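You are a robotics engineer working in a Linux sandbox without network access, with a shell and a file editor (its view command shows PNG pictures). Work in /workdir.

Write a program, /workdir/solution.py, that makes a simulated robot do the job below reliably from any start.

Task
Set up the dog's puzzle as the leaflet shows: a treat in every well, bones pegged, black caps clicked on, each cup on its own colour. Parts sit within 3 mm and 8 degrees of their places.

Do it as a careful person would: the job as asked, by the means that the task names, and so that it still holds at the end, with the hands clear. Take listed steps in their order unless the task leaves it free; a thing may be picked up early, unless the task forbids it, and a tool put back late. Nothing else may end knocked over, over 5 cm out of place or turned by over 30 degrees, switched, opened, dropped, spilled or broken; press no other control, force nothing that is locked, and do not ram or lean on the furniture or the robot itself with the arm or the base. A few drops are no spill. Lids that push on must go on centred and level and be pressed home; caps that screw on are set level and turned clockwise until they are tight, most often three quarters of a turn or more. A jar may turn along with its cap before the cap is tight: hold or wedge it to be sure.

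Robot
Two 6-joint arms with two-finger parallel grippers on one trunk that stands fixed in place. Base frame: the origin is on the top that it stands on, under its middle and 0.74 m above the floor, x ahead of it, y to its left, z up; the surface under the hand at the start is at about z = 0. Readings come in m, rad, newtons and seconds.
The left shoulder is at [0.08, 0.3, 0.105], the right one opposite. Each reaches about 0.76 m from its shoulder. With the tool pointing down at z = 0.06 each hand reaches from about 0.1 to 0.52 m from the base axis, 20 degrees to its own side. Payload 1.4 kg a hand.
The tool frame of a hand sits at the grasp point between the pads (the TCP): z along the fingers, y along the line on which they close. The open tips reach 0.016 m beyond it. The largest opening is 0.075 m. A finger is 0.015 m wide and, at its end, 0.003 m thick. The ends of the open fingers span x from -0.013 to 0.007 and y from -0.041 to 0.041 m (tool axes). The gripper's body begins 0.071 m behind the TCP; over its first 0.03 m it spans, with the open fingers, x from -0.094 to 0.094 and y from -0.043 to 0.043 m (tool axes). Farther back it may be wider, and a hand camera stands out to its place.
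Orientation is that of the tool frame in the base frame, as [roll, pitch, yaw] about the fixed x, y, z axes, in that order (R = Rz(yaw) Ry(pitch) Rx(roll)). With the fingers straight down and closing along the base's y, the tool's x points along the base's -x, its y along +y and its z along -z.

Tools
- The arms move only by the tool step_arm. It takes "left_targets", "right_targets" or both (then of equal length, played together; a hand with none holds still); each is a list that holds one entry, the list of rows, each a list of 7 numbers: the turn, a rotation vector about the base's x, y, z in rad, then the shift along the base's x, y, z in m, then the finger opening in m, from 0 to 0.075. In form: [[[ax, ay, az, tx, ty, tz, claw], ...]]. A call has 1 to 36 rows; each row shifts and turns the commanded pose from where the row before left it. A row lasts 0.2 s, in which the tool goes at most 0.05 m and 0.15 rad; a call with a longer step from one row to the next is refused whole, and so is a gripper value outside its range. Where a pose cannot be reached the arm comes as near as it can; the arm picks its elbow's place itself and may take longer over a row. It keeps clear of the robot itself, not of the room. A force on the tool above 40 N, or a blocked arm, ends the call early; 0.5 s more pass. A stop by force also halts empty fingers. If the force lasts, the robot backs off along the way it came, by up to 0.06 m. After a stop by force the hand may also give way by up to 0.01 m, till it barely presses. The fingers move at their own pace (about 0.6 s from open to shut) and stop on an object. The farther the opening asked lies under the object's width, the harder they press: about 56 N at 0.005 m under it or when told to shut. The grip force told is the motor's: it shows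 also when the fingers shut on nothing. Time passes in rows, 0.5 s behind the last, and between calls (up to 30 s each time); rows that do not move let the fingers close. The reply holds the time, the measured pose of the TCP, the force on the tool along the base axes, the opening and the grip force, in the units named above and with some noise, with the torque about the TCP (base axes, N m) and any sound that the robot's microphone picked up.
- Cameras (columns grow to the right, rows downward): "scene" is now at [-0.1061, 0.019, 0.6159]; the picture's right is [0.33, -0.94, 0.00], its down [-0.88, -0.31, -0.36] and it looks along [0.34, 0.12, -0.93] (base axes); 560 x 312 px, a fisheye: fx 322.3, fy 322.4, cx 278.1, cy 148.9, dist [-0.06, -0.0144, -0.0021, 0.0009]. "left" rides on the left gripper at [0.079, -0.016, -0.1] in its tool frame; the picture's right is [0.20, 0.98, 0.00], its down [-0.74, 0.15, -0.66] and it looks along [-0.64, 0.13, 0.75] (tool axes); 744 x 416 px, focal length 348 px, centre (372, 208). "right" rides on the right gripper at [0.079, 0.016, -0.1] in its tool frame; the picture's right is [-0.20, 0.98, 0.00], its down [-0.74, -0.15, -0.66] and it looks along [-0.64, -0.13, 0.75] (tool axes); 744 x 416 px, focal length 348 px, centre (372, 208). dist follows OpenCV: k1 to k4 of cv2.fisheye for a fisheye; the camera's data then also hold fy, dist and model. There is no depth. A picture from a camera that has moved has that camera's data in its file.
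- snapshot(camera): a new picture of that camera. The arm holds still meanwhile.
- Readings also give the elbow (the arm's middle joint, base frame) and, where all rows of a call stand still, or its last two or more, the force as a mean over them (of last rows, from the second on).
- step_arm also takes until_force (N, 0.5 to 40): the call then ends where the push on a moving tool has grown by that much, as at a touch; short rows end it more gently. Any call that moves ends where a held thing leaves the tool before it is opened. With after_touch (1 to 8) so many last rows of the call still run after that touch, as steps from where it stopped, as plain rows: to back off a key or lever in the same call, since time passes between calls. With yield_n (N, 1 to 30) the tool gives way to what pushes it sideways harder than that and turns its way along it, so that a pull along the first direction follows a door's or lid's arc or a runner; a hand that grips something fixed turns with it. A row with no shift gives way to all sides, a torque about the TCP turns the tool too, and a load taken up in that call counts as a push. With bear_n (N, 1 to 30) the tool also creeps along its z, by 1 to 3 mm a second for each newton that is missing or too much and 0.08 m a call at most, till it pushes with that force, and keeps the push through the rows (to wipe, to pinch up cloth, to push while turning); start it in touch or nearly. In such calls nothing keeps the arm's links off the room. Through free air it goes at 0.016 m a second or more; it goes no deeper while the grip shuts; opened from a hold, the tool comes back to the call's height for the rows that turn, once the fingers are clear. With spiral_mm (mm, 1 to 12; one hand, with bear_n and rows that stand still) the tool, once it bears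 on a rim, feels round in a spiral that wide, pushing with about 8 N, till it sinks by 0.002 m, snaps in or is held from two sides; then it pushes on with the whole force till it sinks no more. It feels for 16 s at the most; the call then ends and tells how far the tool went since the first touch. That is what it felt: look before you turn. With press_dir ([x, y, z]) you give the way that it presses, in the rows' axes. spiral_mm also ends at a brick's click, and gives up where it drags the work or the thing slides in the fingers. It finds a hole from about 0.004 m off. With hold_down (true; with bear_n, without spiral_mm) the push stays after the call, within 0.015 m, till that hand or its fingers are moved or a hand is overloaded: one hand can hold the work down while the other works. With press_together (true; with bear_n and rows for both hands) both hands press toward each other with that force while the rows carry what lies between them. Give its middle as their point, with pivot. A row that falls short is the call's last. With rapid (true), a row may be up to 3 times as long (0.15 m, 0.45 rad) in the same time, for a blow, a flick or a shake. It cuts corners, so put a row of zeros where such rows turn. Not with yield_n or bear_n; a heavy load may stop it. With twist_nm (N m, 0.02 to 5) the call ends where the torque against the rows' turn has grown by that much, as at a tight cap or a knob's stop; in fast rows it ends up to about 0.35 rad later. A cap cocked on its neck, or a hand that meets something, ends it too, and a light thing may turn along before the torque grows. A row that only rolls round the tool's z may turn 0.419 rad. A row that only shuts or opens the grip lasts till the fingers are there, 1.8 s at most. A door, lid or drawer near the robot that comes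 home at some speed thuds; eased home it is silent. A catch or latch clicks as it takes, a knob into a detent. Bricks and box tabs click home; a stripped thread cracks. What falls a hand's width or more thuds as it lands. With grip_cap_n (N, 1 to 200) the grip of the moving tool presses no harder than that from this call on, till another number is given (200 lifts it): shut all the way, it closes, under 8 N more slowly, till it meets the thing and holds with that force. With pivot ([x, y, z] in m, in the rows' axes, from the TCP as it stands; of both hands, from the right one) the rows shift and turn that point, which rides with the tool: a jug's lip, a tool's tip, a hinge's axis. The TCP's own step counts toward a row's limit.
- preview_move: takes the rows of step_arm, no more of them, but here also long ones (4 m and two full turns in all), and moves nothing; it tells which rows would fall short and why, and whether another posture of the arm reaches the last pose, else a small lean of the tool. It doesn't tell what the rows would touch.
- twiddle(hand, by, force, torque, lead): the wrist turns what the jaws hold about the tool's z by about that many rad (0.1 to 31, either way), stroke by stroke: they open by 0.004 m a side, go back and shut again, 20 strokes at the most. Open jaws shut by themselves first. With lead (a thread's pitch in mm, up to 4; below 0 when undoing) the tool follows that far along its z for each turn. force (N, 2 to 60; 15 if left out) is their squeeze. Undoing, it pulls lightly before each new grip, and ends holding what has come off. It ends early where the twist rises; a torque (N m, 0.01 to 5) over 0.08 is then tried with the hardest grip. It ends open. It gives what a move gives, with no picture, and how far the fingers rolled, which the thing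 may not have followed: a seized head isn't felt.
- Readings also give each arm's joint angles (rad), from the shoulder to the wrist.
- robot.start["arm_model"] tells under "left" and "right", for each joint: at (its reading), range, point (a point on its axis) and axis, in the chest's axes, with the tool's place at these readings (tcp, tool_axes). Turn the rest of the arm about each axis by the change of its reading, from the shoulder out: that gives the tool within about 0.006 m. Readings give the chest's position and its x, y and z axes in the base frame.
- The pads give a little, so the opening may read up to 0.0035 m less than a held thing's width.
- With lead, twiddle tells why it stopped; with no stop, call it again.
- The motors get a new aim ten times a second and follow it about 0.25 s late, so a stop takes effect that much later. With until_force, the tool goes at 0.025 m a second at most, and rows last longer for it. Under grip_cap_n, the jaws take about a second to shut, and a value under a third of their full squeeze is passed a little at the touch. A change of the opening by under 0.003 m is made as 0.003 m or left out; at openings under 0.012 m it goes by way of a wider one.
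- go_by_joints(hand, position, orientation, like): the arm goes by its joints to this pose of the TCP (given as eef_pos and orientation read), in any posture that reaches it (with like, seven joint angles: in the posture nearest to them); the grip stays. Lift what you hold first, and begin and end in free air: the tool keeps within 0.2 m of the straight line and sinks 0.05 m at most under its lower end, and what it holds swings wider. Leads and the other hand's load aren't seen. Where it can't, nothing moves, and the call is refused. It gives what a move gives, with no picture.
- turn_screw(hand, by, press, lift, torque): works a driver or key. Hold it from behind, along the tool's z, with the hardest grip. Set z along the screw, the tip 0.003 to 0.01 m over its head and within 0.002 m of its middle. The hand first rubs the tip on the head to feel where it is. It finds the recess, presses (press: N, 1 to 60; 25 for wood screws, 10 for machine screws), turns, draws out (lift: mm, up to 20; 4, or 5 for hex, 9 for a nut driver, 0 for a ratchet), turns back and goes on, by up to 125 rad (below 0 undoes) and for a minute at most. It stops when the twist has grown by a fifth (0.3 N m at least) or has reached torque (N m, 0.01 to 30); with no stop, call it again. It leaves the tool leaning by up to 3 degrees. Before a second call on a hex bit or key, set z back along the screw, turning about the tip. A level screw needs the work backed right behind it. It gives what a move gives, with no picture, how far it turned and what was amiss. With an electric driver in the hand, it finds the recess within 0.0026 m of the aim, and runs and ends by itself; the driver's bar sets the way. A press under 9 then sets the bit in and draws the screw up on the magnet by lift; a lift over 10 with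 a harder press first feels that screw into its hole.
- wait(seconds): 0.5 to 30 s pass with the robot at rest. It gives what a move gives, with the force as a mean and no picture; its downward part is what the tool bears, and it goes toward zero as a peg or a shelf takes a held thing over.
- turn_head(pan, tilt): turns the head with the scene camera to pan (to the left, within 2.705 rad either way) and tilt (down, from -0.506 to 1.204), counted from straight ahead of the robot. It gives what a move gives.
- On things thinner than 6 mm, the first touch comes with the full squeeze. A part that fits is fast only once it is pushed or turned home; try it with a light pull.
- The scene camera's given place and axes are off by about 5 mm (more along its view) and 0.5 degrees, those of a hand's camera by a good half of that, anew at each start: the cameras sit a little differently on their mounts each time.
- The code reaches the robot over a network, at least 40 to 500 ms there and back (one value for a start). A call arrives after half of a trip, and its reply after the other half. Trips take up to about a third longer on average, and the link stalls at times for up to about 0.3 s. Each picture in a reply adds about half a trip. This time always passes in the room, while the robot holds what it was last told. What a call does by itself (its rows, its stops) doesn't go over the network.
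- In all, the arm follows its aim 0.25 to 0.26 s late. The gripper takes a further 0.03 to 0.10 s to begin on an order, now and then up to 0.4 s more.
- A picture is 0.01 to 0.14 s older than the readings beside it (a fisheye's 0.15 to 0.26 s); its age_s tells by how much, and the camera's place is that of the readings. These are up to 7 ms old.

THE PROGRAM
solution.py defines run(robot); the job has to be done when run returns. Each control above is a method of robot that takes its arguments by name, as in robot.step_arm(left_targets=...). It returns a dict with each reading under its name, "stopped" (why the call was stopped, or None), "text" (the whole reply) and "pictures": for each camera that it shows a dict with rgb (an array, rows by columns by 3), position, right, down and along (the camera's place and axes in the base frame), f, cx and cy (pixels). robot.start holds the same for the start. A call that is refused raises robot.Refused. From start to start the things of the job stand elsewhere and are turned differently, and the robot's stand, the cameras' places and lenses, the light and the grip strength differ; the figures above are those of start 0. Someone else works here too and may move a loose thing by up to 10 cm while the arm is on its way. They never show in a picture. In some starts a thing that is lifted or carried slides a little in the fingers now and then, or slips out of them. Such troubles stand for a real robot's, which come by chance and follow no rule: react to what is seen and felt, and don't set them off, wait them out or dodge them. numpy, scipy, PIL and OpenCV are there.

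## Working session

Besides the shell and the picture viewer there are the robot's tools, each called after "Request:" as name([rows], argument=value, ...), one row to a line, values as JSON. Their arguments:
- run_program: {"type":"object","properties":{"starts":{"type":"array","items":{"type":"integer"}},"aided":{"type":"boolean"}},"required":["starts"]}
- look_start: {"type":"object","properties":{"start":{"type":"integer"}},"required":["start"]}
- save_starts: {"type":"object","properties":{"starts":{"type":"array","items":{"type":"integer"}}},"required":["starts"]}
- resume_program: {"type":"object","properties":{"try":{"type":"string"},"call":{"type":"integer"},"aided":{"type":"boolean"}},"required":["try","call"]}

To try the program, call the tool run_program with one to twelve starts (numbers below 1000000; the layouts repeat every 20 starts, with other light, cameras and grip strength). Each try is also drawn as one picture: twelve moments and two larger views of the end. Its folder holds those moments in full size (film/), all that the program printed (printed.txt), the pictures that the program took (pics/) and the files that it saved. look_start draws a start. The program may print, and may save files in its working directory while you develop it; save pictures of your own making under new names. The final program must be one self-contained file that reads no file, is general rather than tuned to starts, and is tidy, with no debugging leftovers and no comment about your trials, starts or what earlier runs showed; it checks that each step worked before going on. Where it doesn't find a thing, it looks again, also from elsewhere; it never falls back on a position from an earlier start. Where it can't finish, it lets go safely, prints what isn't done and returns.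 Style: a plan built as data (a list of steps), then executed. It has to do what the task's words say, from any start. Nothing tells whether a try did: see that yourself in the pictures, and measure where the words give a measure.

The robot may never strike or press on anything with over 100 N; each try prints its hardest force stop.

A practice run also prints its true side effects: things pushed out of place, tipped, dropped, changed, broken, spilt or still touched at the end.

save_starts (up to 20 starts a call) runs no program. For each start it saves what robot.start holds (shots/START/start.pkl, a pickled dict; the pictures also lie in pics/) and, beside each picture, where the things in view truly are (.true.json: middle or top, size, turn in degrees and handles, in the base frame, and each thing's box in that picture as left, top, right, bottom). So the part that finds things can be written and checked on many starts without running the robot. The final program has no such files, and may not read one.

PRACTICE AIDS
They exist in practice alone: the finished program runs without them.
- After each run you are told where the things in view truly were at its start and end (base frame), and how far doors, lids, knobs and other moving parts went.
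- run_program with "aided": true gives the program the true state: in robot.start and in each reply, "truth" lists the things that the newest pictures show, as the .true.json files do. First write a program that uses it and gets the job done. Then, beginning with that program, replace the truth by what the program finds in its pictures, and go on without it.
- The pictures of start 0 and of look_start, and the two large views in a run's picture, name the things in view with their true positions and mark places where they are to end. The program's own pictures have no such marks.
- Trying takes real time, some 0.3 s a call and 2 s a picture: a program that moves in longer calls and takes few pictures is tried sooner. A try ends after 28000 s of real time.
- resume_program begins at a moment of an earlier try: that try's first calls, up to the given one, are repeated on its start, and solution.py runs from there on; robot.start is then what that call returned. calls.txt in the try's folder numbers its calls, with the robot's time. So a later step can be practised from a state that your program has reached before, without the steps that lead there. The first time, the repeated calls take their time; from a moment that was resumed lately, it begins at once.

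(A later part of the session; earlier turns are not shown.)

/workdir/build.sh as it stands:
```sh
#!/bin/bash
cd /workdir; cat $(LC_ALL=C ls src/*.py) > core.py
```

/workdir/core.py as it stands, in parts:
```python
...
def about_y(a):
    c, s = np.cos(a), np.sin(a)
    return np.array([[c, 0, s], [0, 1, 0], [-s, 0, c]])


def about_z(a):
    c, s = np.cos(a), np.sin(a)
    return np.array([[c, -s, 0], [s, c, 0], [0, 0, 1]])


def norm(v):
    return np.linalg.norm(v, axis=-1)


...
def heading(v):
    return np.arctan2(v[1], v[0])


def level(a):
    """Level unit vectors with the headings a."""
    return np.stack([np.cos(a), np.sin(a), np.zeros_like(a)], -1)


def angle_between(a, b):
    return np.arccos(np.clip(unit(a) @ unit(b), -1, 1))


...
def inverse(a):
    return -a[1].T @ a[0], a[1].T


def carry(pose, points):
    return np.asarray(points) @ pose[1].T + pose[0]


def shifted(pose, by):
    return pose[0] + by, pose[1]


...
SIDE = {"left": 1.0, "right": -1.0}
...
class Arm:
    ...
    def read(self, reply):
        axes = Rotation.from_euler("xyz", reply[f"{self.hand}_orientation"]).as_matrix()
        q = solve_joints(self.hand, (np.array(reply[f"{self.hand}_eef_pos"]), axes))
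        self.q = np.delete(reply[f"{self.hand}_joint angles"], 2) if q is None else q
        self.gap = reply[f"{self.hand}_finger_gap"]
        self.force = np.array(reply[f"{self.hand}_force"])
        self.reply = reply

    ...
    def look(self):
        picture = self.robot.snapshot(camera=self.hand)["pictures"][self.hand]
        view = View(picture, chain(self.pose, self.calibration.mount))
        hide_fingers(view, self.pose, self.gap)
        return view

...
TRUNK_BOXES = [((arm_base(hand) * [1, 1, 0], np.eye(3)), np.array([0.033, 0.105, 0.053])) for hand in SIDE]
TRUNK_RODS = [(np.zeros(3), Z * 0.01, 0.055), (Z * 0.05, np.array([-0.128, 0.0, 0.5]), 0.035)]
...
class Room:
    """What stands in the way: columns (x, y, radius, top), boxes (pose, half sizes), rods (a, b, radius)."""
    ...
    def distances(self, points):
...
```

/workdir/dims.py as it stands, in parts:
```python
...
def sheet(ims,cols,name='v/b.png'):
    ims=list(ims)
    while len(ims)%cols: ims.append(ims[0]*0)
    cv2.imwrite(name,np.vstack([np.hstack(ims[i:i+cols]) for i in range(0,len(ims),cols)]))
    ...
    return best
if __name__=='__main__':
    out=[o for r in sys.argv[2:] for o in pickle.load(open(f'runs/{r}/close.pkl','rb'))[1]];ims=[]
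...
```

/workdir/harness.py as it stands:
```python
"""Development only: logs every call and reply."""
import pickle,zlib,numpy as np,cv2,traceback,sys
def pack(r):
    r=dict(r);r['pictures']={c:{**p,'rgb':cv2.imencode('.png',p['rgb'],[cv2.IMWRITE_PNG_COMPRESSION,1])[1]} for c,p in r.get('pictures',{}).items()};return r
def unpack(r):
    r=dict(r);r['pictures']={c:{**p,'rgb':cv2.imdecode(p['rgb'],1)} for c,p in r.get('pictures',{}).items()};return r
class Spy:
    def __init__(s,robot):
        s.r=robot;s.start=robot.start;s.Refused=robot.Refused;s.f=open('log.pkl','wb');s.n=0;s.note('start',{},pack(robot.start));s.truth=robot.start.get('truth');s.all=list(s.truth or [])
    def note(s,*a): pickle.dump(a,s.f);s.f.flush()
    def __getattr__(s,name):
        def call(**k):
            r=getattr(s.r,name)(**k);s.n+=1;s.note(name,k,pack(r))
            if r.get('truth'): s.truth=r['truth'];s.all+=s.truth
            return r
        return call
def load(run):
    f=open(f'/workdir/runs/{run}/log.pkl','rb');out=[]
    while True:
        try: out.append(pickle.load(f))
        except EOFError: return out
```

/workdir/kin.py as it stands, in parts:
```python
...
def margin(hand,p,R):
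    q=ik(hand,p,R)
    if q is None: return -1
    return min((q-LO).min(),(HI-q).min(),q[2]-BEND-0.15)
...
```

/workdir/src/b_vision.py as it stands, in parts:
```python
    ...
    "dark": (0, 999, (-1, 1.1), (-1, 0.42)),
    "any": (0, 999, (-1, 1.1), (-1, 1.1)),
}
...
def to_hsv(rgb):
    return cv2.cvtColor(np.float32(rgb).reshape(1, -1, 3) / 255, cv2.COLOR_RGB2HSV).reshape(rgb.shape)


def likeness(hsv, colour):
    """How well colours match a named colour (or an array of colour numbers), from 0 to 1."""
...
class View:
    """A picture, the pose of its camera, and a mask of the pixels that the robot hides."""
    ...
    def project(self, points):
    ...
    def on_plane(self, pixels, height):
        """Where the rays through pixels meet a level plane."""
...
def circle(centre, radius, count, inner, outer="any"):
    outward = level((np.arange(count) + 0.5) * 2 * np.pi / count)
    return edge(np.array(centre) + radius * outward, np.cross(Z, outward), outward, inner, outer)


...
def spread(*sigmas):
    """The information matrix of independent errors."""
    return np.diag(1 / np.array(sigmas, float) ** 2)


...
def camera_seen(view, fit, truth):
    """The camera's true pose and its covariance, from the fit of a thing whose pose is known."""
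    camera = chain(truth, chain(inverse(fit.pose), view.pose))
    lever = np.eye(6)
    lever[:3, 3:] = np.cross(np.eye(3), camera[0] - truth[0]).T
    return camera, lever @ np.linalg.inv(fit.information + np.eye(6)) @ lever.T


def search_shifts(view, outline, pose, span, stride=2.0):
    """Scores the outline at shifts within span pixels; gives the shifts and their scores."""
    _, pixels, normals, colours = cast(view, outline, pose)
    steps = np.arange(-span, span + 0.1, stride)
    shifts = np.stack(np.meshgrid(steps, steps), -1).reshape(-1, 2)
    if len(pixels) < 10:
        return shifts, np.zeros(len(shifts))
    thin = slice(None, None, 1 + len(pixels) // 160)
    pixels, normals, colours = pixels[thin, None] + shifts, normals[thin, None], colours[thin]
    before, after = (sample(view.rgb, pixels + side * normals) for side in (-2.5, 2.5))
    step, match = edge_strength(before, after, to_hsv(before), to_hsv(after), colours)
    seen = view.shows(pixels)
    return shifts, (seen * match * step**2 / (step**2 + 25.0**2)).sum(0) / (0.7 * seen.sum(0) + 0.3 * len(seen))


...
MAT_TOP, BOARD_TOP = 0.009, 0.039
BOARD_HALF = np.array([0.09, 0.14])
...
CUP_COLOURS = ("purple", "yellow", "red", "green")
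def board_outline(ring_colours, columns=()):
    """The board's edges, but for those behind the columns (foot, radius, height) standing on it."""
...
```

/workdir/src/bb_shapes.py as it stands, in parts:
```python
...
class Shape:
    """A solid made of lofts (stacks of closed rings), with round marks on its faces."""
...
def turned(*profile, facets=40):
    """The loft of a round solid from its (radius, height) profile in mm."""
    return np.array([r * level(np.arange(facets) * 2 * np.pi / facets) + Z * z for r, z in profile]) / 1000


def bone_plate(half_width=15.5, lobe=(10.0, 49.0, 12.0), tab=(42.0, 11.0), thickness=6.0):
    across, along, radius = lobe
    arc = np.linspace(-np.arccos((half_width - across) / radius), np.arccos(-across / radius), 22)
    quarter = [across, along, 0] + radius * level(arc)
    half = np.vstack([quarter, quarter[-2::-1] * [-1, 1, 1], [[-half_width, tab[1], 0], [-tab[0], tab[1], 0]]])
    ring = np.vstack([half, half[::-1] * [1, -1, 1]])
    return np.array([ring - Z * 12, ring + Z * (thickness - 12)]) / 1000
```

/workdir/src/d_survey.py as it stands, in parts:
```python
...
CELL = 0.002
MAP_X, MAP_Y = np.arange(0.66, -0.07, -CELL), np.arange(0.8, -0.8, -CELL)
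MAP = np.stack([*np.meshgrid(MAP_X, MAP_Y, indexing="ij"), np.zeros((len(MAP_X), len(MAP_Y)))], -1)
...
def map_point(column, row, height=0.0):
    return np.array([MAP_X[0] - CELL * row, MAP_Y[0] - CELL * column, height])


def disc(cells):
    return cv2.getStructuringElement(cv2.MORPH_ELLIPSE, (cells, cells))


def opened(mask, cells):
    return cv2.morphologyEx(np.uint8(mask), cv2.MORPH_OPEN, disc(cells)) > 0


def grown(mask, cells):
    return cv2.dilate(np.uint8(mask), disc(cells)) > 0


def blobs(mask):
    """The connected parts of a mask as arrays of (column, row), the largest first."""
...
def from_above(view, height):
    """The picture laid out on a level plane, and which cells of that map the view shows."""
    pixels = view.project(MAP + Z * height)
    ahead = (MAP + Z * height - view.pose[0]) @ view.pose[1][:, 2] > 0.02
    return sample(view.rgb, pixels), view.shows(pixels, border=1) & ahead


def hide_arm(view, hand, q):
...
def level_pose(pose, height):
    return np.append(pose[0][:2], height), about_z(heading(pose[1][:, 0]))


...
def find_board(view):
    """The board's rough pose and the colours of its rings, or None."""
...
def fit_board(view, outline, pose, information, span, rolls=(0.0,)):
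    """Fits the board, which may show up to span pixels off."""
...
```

```bash
cd /workdir && python3 - <<'E'
s=open('src/bb_shapes.py').read()
a=s.index("def bone_plate(")
s=s[:a]+'''def bone_plate(half_width=15.35, lobe=(10.0, 48.7, 12.0), tab=(42.4, 10.6), thickness=7.0):
    across, along, radius = lobe
    arc = np.linspace(-np.arccos((half_width - across) / radius), np.arccos(-across / radius), 22)
    quarter = [across, along, 0] + radius * level(arc)
    half = np.vstack([quarter, quarter[-2::-1] * [-1, 1, 1], [[-half_width, tab[1], 0], [-tab[0], tab[1], 0]]])
    ring = np.vstack([half, half[::-1] * [1, -1, 1]])
    return np.array([ring - Z * 12, ring + Z * (thickness - 12)]) / 1000


@dataclass(eq=False)
class Kind:
    """A kind of part. Its frame sits in the middle of its height, with z up its axis."""
    name: str
    shape: Shape
    width: float            # across the place where it is gripped
    floor: float            # how far down its axis the fingertips go, gripping from above
    waist: float            # where on its axis it is gripped from the side
    squeeze: float          # N
    bulk: list              # drums that hold it (centre, radius, half height), the gripped one first
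    round: bool = True
    reversible: bool = False

    @property
    def half(self):
        return self.shape.high[2]


TAB_HOLE = np.array([-0.032, 0.0, -0.005])
TREAT = Kind("treat", Shape("tan", [turned((9.2, -9), (10.9, -7.3), (10.9, 7.3), (9.2, 9))],
                            [(Z * z, 0.0059, "marrow") for z in (-0.009, 0.009)]),
             0.022, -0.003, 0.0, 6.0, [(Z * 0, 0.011, 0.009)], reversible=True)
BONE = Kind("bone", Shape("white", [bone_plate(), turned((11.9, -5), (11.9, 12))],
                          [(Z * 0.012, 0.0053, "dark"), (TAB_HOLE, 0.0044, "dark")]),
            0.024, -0.002, 0.004, 25.0,
            [(Z * 0.0035, 0.012, 0.0085), (TAB_HOLE - Z * 0.0035, 0.014, 0.0035)]
            + [(Y * y - Z * 0.0085, 0.023 if abs(y) > 0.04 else 0.018, 0.0035) for y in (-0.047, -0.02, 0, 0.02, 0.047)],
            round=False)
CAP = Kind("cap", Shape("black", [turned((11.2, -9), (12, -8.2), (12, 7.5), (10.5, 9))], [(Z * -0.009, 0.0052, "black")]),
           0.024, -0.005, 0.0, 40.0, [(Z * 0, 0.012, 0.009)])
PEG = Kind("peg", Shape("orange", [turned((2.9, -19), (3.7, -18), (3.7, -3.2), (7.9, -3.19), (8.9, -2.2), (8.9, 15.5),
                                          (7.9, 18), (5.4, 19))]),
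           0.018, 0.003, 0.008, 25.0, [(Z * 0.008, 0.009, 0.011), (Z * -0.011, 0.004, 0.008)])
CUPS = {colour: Kind(f"{colour} cup", Shape(colour, [turned((22, -21), (21.5, -9.3), (18, -2.5), (17.2, 19.5), (16, 21), facets=56)]),
                     0.036, 0.003, 0.009, 12.0, [(Z * 0.009, 0.018, 0.012), (Z * -0.012, 0.022, 0.009)])
        for colour in CUP_COLOURS}
KIT = {TREAT: 8, BONE: 2, CAP: 2, PEG: 2, **{cup: 1 for cup in CUPS.values()}}


@dataclass(eq=False)
class Part:
    kind: Kind
    pose: tuple
    score: float = 0.0

    @property
    def tilt(self):
        return angle_between(self.pose[1][:, 2], Z)

    def columns(self, first=0):
        """Upright columns (x, y, radius, top) that hold the part."""
        up, flat = abs(np.cos(self.tilt)), np.sin(self.tilt)
        return [[*centre[:2], min(radius + half * flat, np.hypot(radius, half)), centre[2] + half * up + radius * flat]
                for middle, radius, half in self.kind.bulk[first:] for centre in [carry(self.pose, middle)]]


def resting(kind, place, axes):
    """The pose of a part that has these axes and whose lowest point is at the place's height."""
    return place - Z * (kind.shape.corners @ axes[2]).min(), axes


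def lying(kind, yaw):
    """The axes of a part on its side, with its top toward yaw."""
    return about_z(yaw) @ about_y(np.pi / 2 - {PEG: 0.33}.get(kind, 0.0) + 0.11 * (kind in CUPS.values()))


'''
open('src/bb_shapes.py','w').write(s)
s=open('src/b_vision.py').read()
s=s.replace('''    "any": (''','''    "wood": (30, 11, (0.16, 0.72), (0.12, 1.1)),
    "mat": (0, 999, (-1, 0.25), (0.14, 0.62)),
    "any": (''')
s=s.replace("for side in (-2.5, 2.5))","for side in (-depth, depth))").replace("    thin = slice(None, None, 1 + len(pixels) // 160)\n","    thin = slice(None, None, 1 + len(pixels) // 160)\n    depth = np.clip(norm(pixels.std(0)) / 5, 1.3, 2.5)\n")
open('src/b_vision.py','w').write(s)
E
cat >> src/d_survey.py <<'E'
def filled(cells):
    """The mask of the hull of some map cells."""
    return cv2.fillConvexPoly(np.zeros(MAP.shape[:2], np.uint8), cv2.convexHull(np.int32(cells)), 1) > 0


def within(box, points, margin=0.0):
    """Which points lie over a box (pose, half sizes)."""
    return (np.abs(carry(inverse(box[0]), points))[..., :2] < box[1][:2] + margin).all(-1)


def board_box(board):
    return shifted(board, -Z * BOARD_TOP / 2), np.append(BOARD_HALF, BOARD_TOP / 2)


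class Table:
    """What stays on the table: the mat, the leaflet and other clutter, read from head camera views."""
    CLUTTER_HEIGHT, LEAFLET_LEAN = 0.1, 0.38

    def __init__(self, views, board):
        rgb, seen = from_above(views[0], MAT_TOP / 2)
        for view in views[1:]:
            other, also = from_above(view, MAT_TOP / 2)
            rgb, seen = np.where(seen[..., None], rgb, other), seen | also
        hsv = to_hsv(cv2.GaussianBlur(rgb, (0, 0), 1.0))
        wood, grey, white = (seen & (likeness(hsv, colour) > 0.5) for colour in ("wood", "mat", "white"))
        self.top = filled(np.vstack([b for b in blobs(opened(wood, 9)) if len(b) > 1500]))
        trunk = Room(np.zeros((0, 4)), TRUNK_BOXES, TRUNK_RODS).distances(MAP.reshape(-1, 3) + Z * 0.03).reshape(seen.shape)
        self.trunk = trunk < 0.004
        self.mat = self.fit_mat(opened(grey & self.top & (trunk > 0.015), 9), board)
        self.boxes, self.columns = [self.mat], []
        bare = opened(wood, 5) | within(self.mat, MAP, 0.006) | grown(self.trunk, 15)
        self.clutter = np.zeros_like(seen)
        for cells in blobs(opened(self.top & seen & ~bare, 17)):
            if len(cells) * CELL**2 > 0.004:
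                self.add_clutter(cells, white[cells[:, 1], cells[:, 0]].mean() > 0.5, board)
        self.seen = seen

    @staticmethod
    def fit_mat(grey, board):
        cells = blobs(grey | within(board_box(board), MAP, 0.02))[0]
        local = carry(inverse(board), MAP[cells[:, 1], cells[:, 0]])
        sizes = {yaw: np.percentile(local @ about_z(yaw), (0.3, 99.7), axis=0) for yaw in np.arange(-0.3, 0.3, 0.005)}
        yaw = min(sizes, key=lambda a: np.diff(sizes[a], axis=0)[0, :2].prod())
        axes, (low, high) = board[1] @ about_z(yaw), sizes[yaw]
        centre = board[0] + axes @ (low + high) / 2
        return (centre * [1, 1, 0], axes), np.append((high - low)[:2] / 2 + 0.002, MAT_TOP)

    def add_clutter(self, cells, is_white, board):
        mask = filled(cells)
        self.clutter |= mask
        local = carry(inverse(self.mat[0]), MAP[cells[:, 1], cells[:, 0]])
        near = np.percentile(local[:, 0], 1)
        foot = local[local[:, 0] < near + 0.04, 1]
        if is_white and near > 0.1 and np.ptp(foot) > 0.2:
            half = np.array([0.08, np.ptp(foot) / 2 + 0.005, 0.3])
            axes = self.mat[0][1] @ about_y(self.LEAFLET_LEAN)
            middle = carry(self.mat[0], [near, (foot.min() + foot.max()) / 2, 0])
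            self.boxes.append(((middle + axes @ (half * [1, 0, 0.9]), axes), half))
        else:
            depth = cv2.distanceTransform(np.uint8(mask), cv2.DIST_L2, 3)[::8, ::8] * CELL
            for point, inward in zip(MAP[::8, ::8][depth > 0.005], depth[depth > 0.005]):
                self.columns.append([*point[:2], 0.011, min(0.025 + 2.2 * inward, self.CLUTTER_HEIGHT)])

    def heights(self, point, board, margin=0.0):
        """The heights of the surfaces that may lie under a point known to within the margin."""
        found = []
        for box, height in ((board_box(board), BOARD_TOP), (self.mat, MAT_TOP)):
            if within(box, point, margin):
                found.append(height)
            if within(box, point, -margin):
                return found
        return found + [0.0]


def rough_attitudes(kind, fallen):
    if not kind.round:
        return [about_z(a) for a in np.arange(24) * np.pi / 12]
    sides = [lying(kind, a) for a in np.arange(6 if kind.reversible else 12) * np.pi / 6]
    return [np.eye(3)] + (sides if fallen or kind in (TREAT, CAP) else [])


def spot_parts(view, table, board, kinds, fallen=False):
    """Everything in a view that looks like a part of these kinds, the likeliest first."""
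    rgb, seen = from_above(view, 2 * MAT_TOP)
    stands_out = norm(rgb - cv2.medianBlur(np.uint8(rgb), 45)) > 22
    open_ground = seen & table.top & ~table.trunk & ~cv2.erode(np.uint8(table.clutter), disc(9)).astype(bool)
    hsv, found, tile = to_hsv(rgb), [], 16
    for kind in kinds:
        seeds = opened(open_ground & stands_out & (likeness(hsv, kind.shape.colour) > 0.5), 3 if kind.width < 0.03 and kind.round else 9)
        seeds &= fallen | ~within(board_box(board), MAP, -0.005)
        for row, column in np.unique(np.argwhere(seeds) // tile, axis=0):
            centre = map_point((column + 0.5) * tile, (row + 0.5) * tile)
            centre[2] = table.heights(centre, board)[0] if fallen else table.heights(centre, board, -0.03)[-1] % BOARD_TOP
            span = norm(view.project(centre + X * tile * CELL) - view.project(centre)) * 0.75
            options = []
            for axes in rough_attitudes(kind, fallen):
                pose = resting(kind, centre, axes)
                shifts, scores = search_shifts(view, kind.shape, pose, span, span / 9)
                place = view.on_plane(view.project(pose[0]) + shifts[scores.argmax()], pose[0][2])
                options.append(Part(kind, (place, axes), scores.max()))
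            found.append(max(options, key=lambda part: part.score))
    return sorted(found, key=lambda part: -part.score)


def overlap(a, b):
    """Whether two parts are too near each other to be both there."""
    return norm((a.pose[0] - b.pose[0])[:2]) < 0.4 * (a.kind.width + b.kind.width) + 0.012 * (a.kind is b.kind is BONE) * 2


E
./build.sh; cat > surv.py <<'E'
from dims import *
from harness import *
def views_of(run):
    L=load(run);last=None;V=[];T={}
    for n,k,r in L:
        if 'left_joint angles' in r: last=r
        if len(V)<2:
            for t in r.get('truth') or []: T[(t['name'],tuple(t['centre']))]=t
        if n=='snapshot' and k['camera']=='scene' and len(V)<2:
            v=View(unpack(r)['pictures']['scene'])
            for h in SIDE: hide_arm(v,h,np.delete(last[f'{h}_joint angles'],2))
            V.append(v)
    return V,list(T.values())
if __name__=='__main__':
  ims=[]
  for run in sys.argv[1:]:
    V,T=views_of(run);V=V[::-1];t0=time.time()
    p,cols=find_board(V[0]);f=fit_board(V[0],board_outline(cols),p,spread(.02,.02,.006,.009,.009,.1),10,(-.04,0,.04))
    board=level_pose(f.pose,BOARD_TOP);cam=camera_seen(V[0],f,board)[0]
    for v in V: v.pose=cam
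    tb=Table(V,board);t1=time.time()
    F=sorted([p for v in V for p in spot_parts(v,tb,board,KIT)],key=lambda p:-p.score);K=[]
    for p in F:
        if p.score>.2 and not any(overlap(p,o) for o in K): K.append(p)
    print(run,'mat',(tb.mat[0][0]-board[0])*1000,tb.mat[1]*1000,np.degrees(heading(tb.mat[0][1][:,0])).round(1),len(tb.boxes),len(tb.columns),round(t1-t0,1),round(time.time()-t1,1))
    for k in KIT: print('   ',k.name,' '.join('%.2f'%p.score for p in K if p.kind is k),end=';')
    print()
    im=np.uint8(from_above(V[0],.018)[0][...,::-1]).copy()
    for m,c in ((tb.top,(255,255,255)),(tb.clutter,(0,0,255)),(within(tb.mat,MAP),(0,255,0))): cv2.drawContours(im,cv2.findContours(np.uint8(m),cv2.RETR_LIST,cv2.CHAIN_APPROX_NONE)[0],-1,c,1)
    for p in K:
        c=(int((MAP_Y[0]-p.pose[0][1])/CELL),int((MAP_X[0]-p.pose[0][0])/CELL));cv2.circle(im,c,9,(0,255,255),1);cv2.putText(im,p.kind.name[:2]+'%d'%(p.score*100),(c[0]+6,c[1]-6),0,.36,(255,255,255),1)
    ims.append(im)
  sheet(ims,2)
E
python3 surv.py 007_start14 010_start1 010_start7 008_start5 006_start6 006_start13 006_start15
```

```text
Traceback (most recent call last):
  File "/workdir/surv.py", line 22, in <module>
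    F=sorted([p for v in V for p in spot_parts(v,tb,board,KIT)],key=lambda p:-p.score);K=[]
                                    ~~~~~~~~~~^^^^^^^^^^^^^^^^
  File "/workdir/core.py", line 994, in spot_parts
    centre[2] = table.heights(centre, board)[0] if fallen else table.heights(centre, board, -0.03)[-1] % BOARD_TOP
                                                               ~~~~~~~~~~~~~~~~~~~~~~~~~~~~~~~~~~~^^^^
IndexError: list index out of range
```

View /workdir/v/b.png

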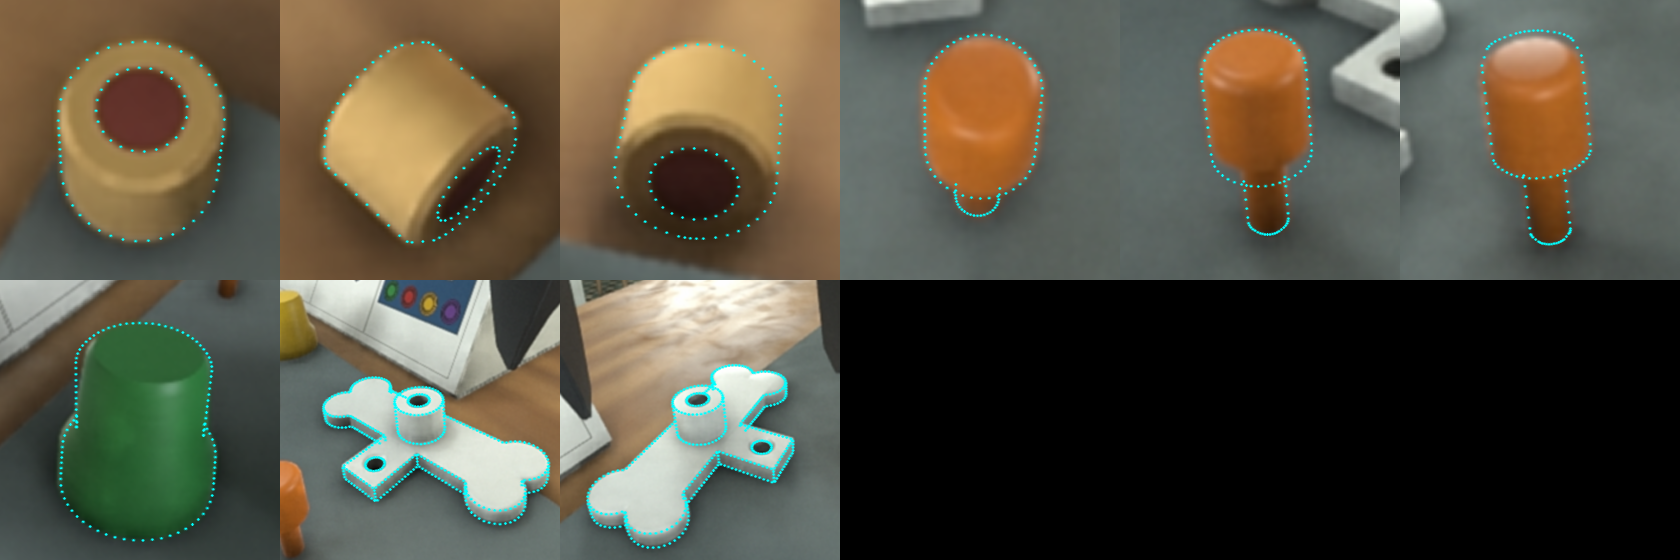

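```bash
cd /workdir && python3 - <<'E'
s=open('src/d_survey.py').read()
s=s.replace('''            centre = map_point((column + 0.5) * tile, (row + 0.5) * tile)
            centre[2] = table.heights(centre, board)[0] if fallen else table.heights(centre, board, -0.03)[-1] % BOARD_TOP
''','''            centre = map_point((column + 0.5) * tile, (row + 0.5) * tile, MAT_TOP)
''')
s=s.replace('''                place = view.on_plane(view.project(pose[0]) + shifts[scores.argmax()], pose[0][2])
                options.append(Part(kind, (place, axes), scores.max()))
''','''                pixel, above = view.project(pose[0]) + shifts[scores.argmax()], pose[0][2] - MAT_TOP
                height = table.heights(view.on_plane(pixel, pose[0][2]), board)[0]
                options.append(Part(kind, (view.on_plane(pixel, height + above), axes), scores.max()))
''')
open('src/d_survey.py','w').write(s)
E
./build.sh; python3 surv.py 007_start14 010_start1 010_start7 008_start5 006_start6 006_start13 006_start15
```

```text
007_start14 mat [ 34.6   -0.65 -39.  ] [163.7  390.55   9.  ] 0.3 2 187 0.4 39.8
    treat 0.70 0.70 0.69 0.56 0.54 0.53 0.52 0.52 0.50 0.47 0.44 0.41 0.40 0.38 0.37 0.36 0.36 0.35 0.35 0.35 0.35 0.34 0.33 0.32 0.32 0.31 0.31 0.29 0.29 0.29 0.29 0.28 0.28 0.28 0.28 0.28 0.27 0.27 0.27 0.27 0.26 0.26 0.26 0.26 0.26 0.26 0.25 0.25 0.25 0.25 0.25 0.24 0.24 0.23 0.23 0.23 0.23 0.23 0.23 0.23 0.23 0.23 0.23 0.23 0.22 0.22 0.22 0.22 0.22 0.22 0.21 0.21 0.21 0.21 0.21 0.21 0.20 0.20 0.20;    bone 0.65 0.62 0.49 0.42 0.40 0.37 0.37 0.34 0.29 0.23;    cap 0.82 0.67 0.66 0.58 0.51 0.49 0.48 0.48 0.47 0.47 0.46 0.46 0.46 0.44 0.42 0.41 0.40 0.38 0.38 0.37 0.34 0.34 0.32 0.32 0.31 0.31 0.30 0.30 0.30 0.29 0.29 0.29 0.28 0.28 0.28 0.26 0.26 0.24 0.24 0.24 0.24 0.23 0.23 0.22 0.21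;    peg 0.69 0.63;    purple cup 0.83;    yellow cup 0.92 0.33;    red cup 0.91;    green cup 0.82;
010_start1 mat [ 34.66   0.71 -39.  ] [163.17 391.87   9.  ] -0.0 2 187 0.4 37.9
    treat 0.70 0.67 0.66 0.59 0.54 0.50 0.49 0.47 0.45 0.37 0.35 0.34 0.33 0.33 0.32 0.32 0.30 0.29 0.29 0.29 0.29 0.29 0.29 0.29 0.29 0.28 0.28 0.28 0.28 0.27 0.27 0.27 0.27 0.26 0.26 0.26 0.26 0.26 0.25 0.25 0.25 0.25 0.25 0.24 0.24 0.24 0.24 0.24 0.23 0.23 0.23 0.23 0.23 0.23 0.23 0.23 0.23 0.22 0.22 0.22 0.22 0.22 0.22 0.22 0.22 0.22 0.21 0.21 0.21 0.21 0.21 0.21 0.21 0.21 0.21 0.21 0.21 0.21 0.20 0.20 0.20 0.20;    bone 0.75 0.56 0.45 0.41 0.38 0.33 0.33 0.32 0.31 0.26;    cap 0.83 0.64 0.61 0.61 0.58 0.56 0.55 0.53 0.52 0.52 0.51 0.50 0.49 0.47 0.45 0.45 0.44 0.44 0.42 0.42 0.40 0.40 0.35 0.32 0.30 0.29 0.29 0.29 0.28 0.28 0.27 0.27 0.27 0.27 0.27 0.26 0.26 0.26 0.25 0.25 0.24 0.23 0.23 0.22;    peg 0.49 0.45;    purple cup 0.84 0.26 0.23;    yellow cup 0.92;    red cup 0.86;    green cup 0.87;
010_start7 mat [ 34.81   0.23 -39.  ] [161.84 390.06   9.  ] 0.1 2 49 0.5 36.0
    treat 0.74 0.73 0.65 0.59 0.53 0.51 0.45 0.45 0.40 0.37 0.37 0.37 0.35 0.35 0.33 0.33 0.33 0.32 0.31 0.31 0.31 0.30 0.30 0.30 0.29 0.29 0.29 0.29 0.28 0.28 0.28 0.28 0.28 0.28 0.27 0.27 0.27 0.27 0.26 0.26 0.26 0.26 0.26 0.25 0.25 0.24 0.24 0.24 0.24 0.24 0.24 0.24 0.23 0.23 0.23 0.23 0.23 0.23 0.23 0.23 0.23 0.22 0.22 0.22 0.22 0.22 0.22 0.22 0.22 0.21 0.21 0.21 0.21 0.21 0.21 0.21 0.21 0.20 0.20 0.20 0.20 0.20 0.20 0.20;    bone 0.61 0.58 0.47 0.38 0.36 0.32;    cap 0.70 0.61 0.58 0.52 0.51 0.50 0.50 0.49 0.48 0.47 0.46 0.45 0.43 0.42 0.41 0.40 0.40 0.37 0.37 0.35 0.35 0.33 0.32 0.32 0.32 0.31 0.30 0.30 0.30 0.29 0.28 0.28 0.28 0.27 0.27 0.27 0.26 0.25 0.24 0.22 0.21 0.20;    peg 0.70 0.64 0.29;    purple cup 0.79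;    yellow cup 0.94;    red cup 0.83;    green cup 0.83;
008_start5 mat [ 34.51   0.24 -39.  ] [164.44 391.84   9.  ] -0.4 2 125 0.4 32.2
    treat 0.59 0.56 0.53 0.47 0.42 0.40 0.38 0.37 0.36 0.35 0.34 0.34 0.33 0.33 0.32 0.32 0.31 0.30 0.30 0.28 0.27 0.27 0.27 0.26 0.26 0.26 0.25 0.25 0.25 0.25 0.25 0.25 0.25 0.25 0.24 0.24 0.24 0.24 0.24 0.23 0.23 0.23 0.23 0.23 0.23 0.23 0.23 0.22 0.22 0.21 0.21 0.21 0.21;    bone 0.83 0.64 0.49 0.40 0.40 0.34 0.34 0.33 0.32 0.29 0.21;    cap 0.78 0.65 0.59 0.54 0.53 0.53 0.51 0.51 0.51 0.50 0.49 0.47 0.47 0.45 0.43 0.43 0.43 0.41 0.40 0.40 0.38 0.36 0.35 0.34 0.32 0.32 0.30 0.28 0.28 0.27 0.25 0.25 0.24 0.23 0.23 0.22 0.21 0.20;    peg 0.53 0.45;    purple cup 0.73;    yellow cup 0.89;    red cup 0.88;    green cup 0.73;
006_start6 mat [ 31.38  -0.26 -39.  ] [165.22 390.81   9.  ] 1.6 2 64 0.4 41.2
    treat 0.67 0.55 0.54 0.49 0.48 0.46 0.35 0.28 0.28 0.27 0.27 0.27 0.27 0.27 0.26 0.26 0.25 0.24 0.24 0.24 0.23 0.23 0.23 0.23 0.22 0.22 0.22 0.22 0.22 0.21 0.21 0.21 0.21 0.21 0.21 0.21 0.21 0.20 0.20;    bone 0.59 0.58 0.51 0.39 0.36 0.32 0.31 0.30;    cap 0.91 0.91 0.86 0.84 0.76 0.74 0.70 0.69 0.68 0.61 0.59 0.53 0.53 0.53 0.52 0.50 0.50 0.50 0.49 0.48 0.48 0.47 0.47 0.47 0.46 0.46 0.46 0.45 0.44 0.43 0.43 0.42 0.41 0.41 0.40 0.40 0.40 0.40 0.40 0.40 0.40 0.40 0.39 0.39 0.39 0.37 0.36 0.35 0.35 0.35 0.35 0.34 0.33 0.33 0.30 0.30 0.29 0.29 0.28 0.28 0.28 0.28 0.27 0.26 0.26 0.24 0.24 0.24 0.24 0.21 0.20;    peg 0.74 0.44 0.38 0.36;    purple cup 0.90 0.23;    yellow cup 0.89 0.30;    red cup ;    green cup 0.88;
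006_start13 mat [ 37.36 115.27 -39.  ] [164.11 275.23   9.  ] -0.1 2 266 0.4 26.3
    treat 0.80 0.77 0.76 0.68 0.54 0.50 0.37 0.34 0.31 0.30 0.29 0.27 0.27 0.27 0.27 0.25 0.25 0.25 0.25 0.25 0.24 0.24 0.23 0.23 0.23 0.23 0.23 0.23 0.23 0.23 0.22 0.22 0.22 0.22 0.21 0.21 0.21 0.20 0.20;    bone 0.43 0.42 0.33 0.30;    cap 0.78 0.65 0.55 0.54 0.52 0.52 0.46 0.44 0.42 0.42 0.42 0.41 0.35 0.35 0.33 0.31 0.28 0.27 0.27 0.25 0.25 0.25 0.25 0.25 0.25 0.24 0.23 0.22 0.22 0.22 0.20;    peg 0.37;    purple cup 0.79;    yellow cup 0.91;    red cup 0.84;    green cup 0.77;
006_start15 mat [ 39.64   8.63 -39.  ] [172.4  402.42   9.  ] 3.1 2 544 0.4 30.3
    treat 0.78 0.69 0.67 0.66 0.63 0.61 0.52 0.50 0.48 0.39 0.37 0.34 0.33 0.33 0.32 0.31 0.30 0.27 0.27 0.26 0.25 0.25 0.25 0.25 0.24 0.24 0.24 0.23 0.23 0.23 0.23 0.22 0.22 0.22 0.22 0.22 0.21 0.21 0.21 0.21 0.21 0.21 0.20 0.20 0.20;    bone 0.56 0.48 0.47 0.41 0.39 0.31 0.26 0.26 0.21;    cap 0.93 0.83 0.80 0.80 0.79 0.78 0.77 0.60 0.55 0.52 0.52 0.44 0.43 0.43 0.41 0.36 0.35 0.34 0.30 0.29 0.28 0.28 0.28 0.25 0.25 0.23 0.22 0.22 0.22;    peg 0.35 0.27;    purple cup 0.88;    yellow cup 0.90 0.24;    red cup 0.93;    green cup 0.86;
```

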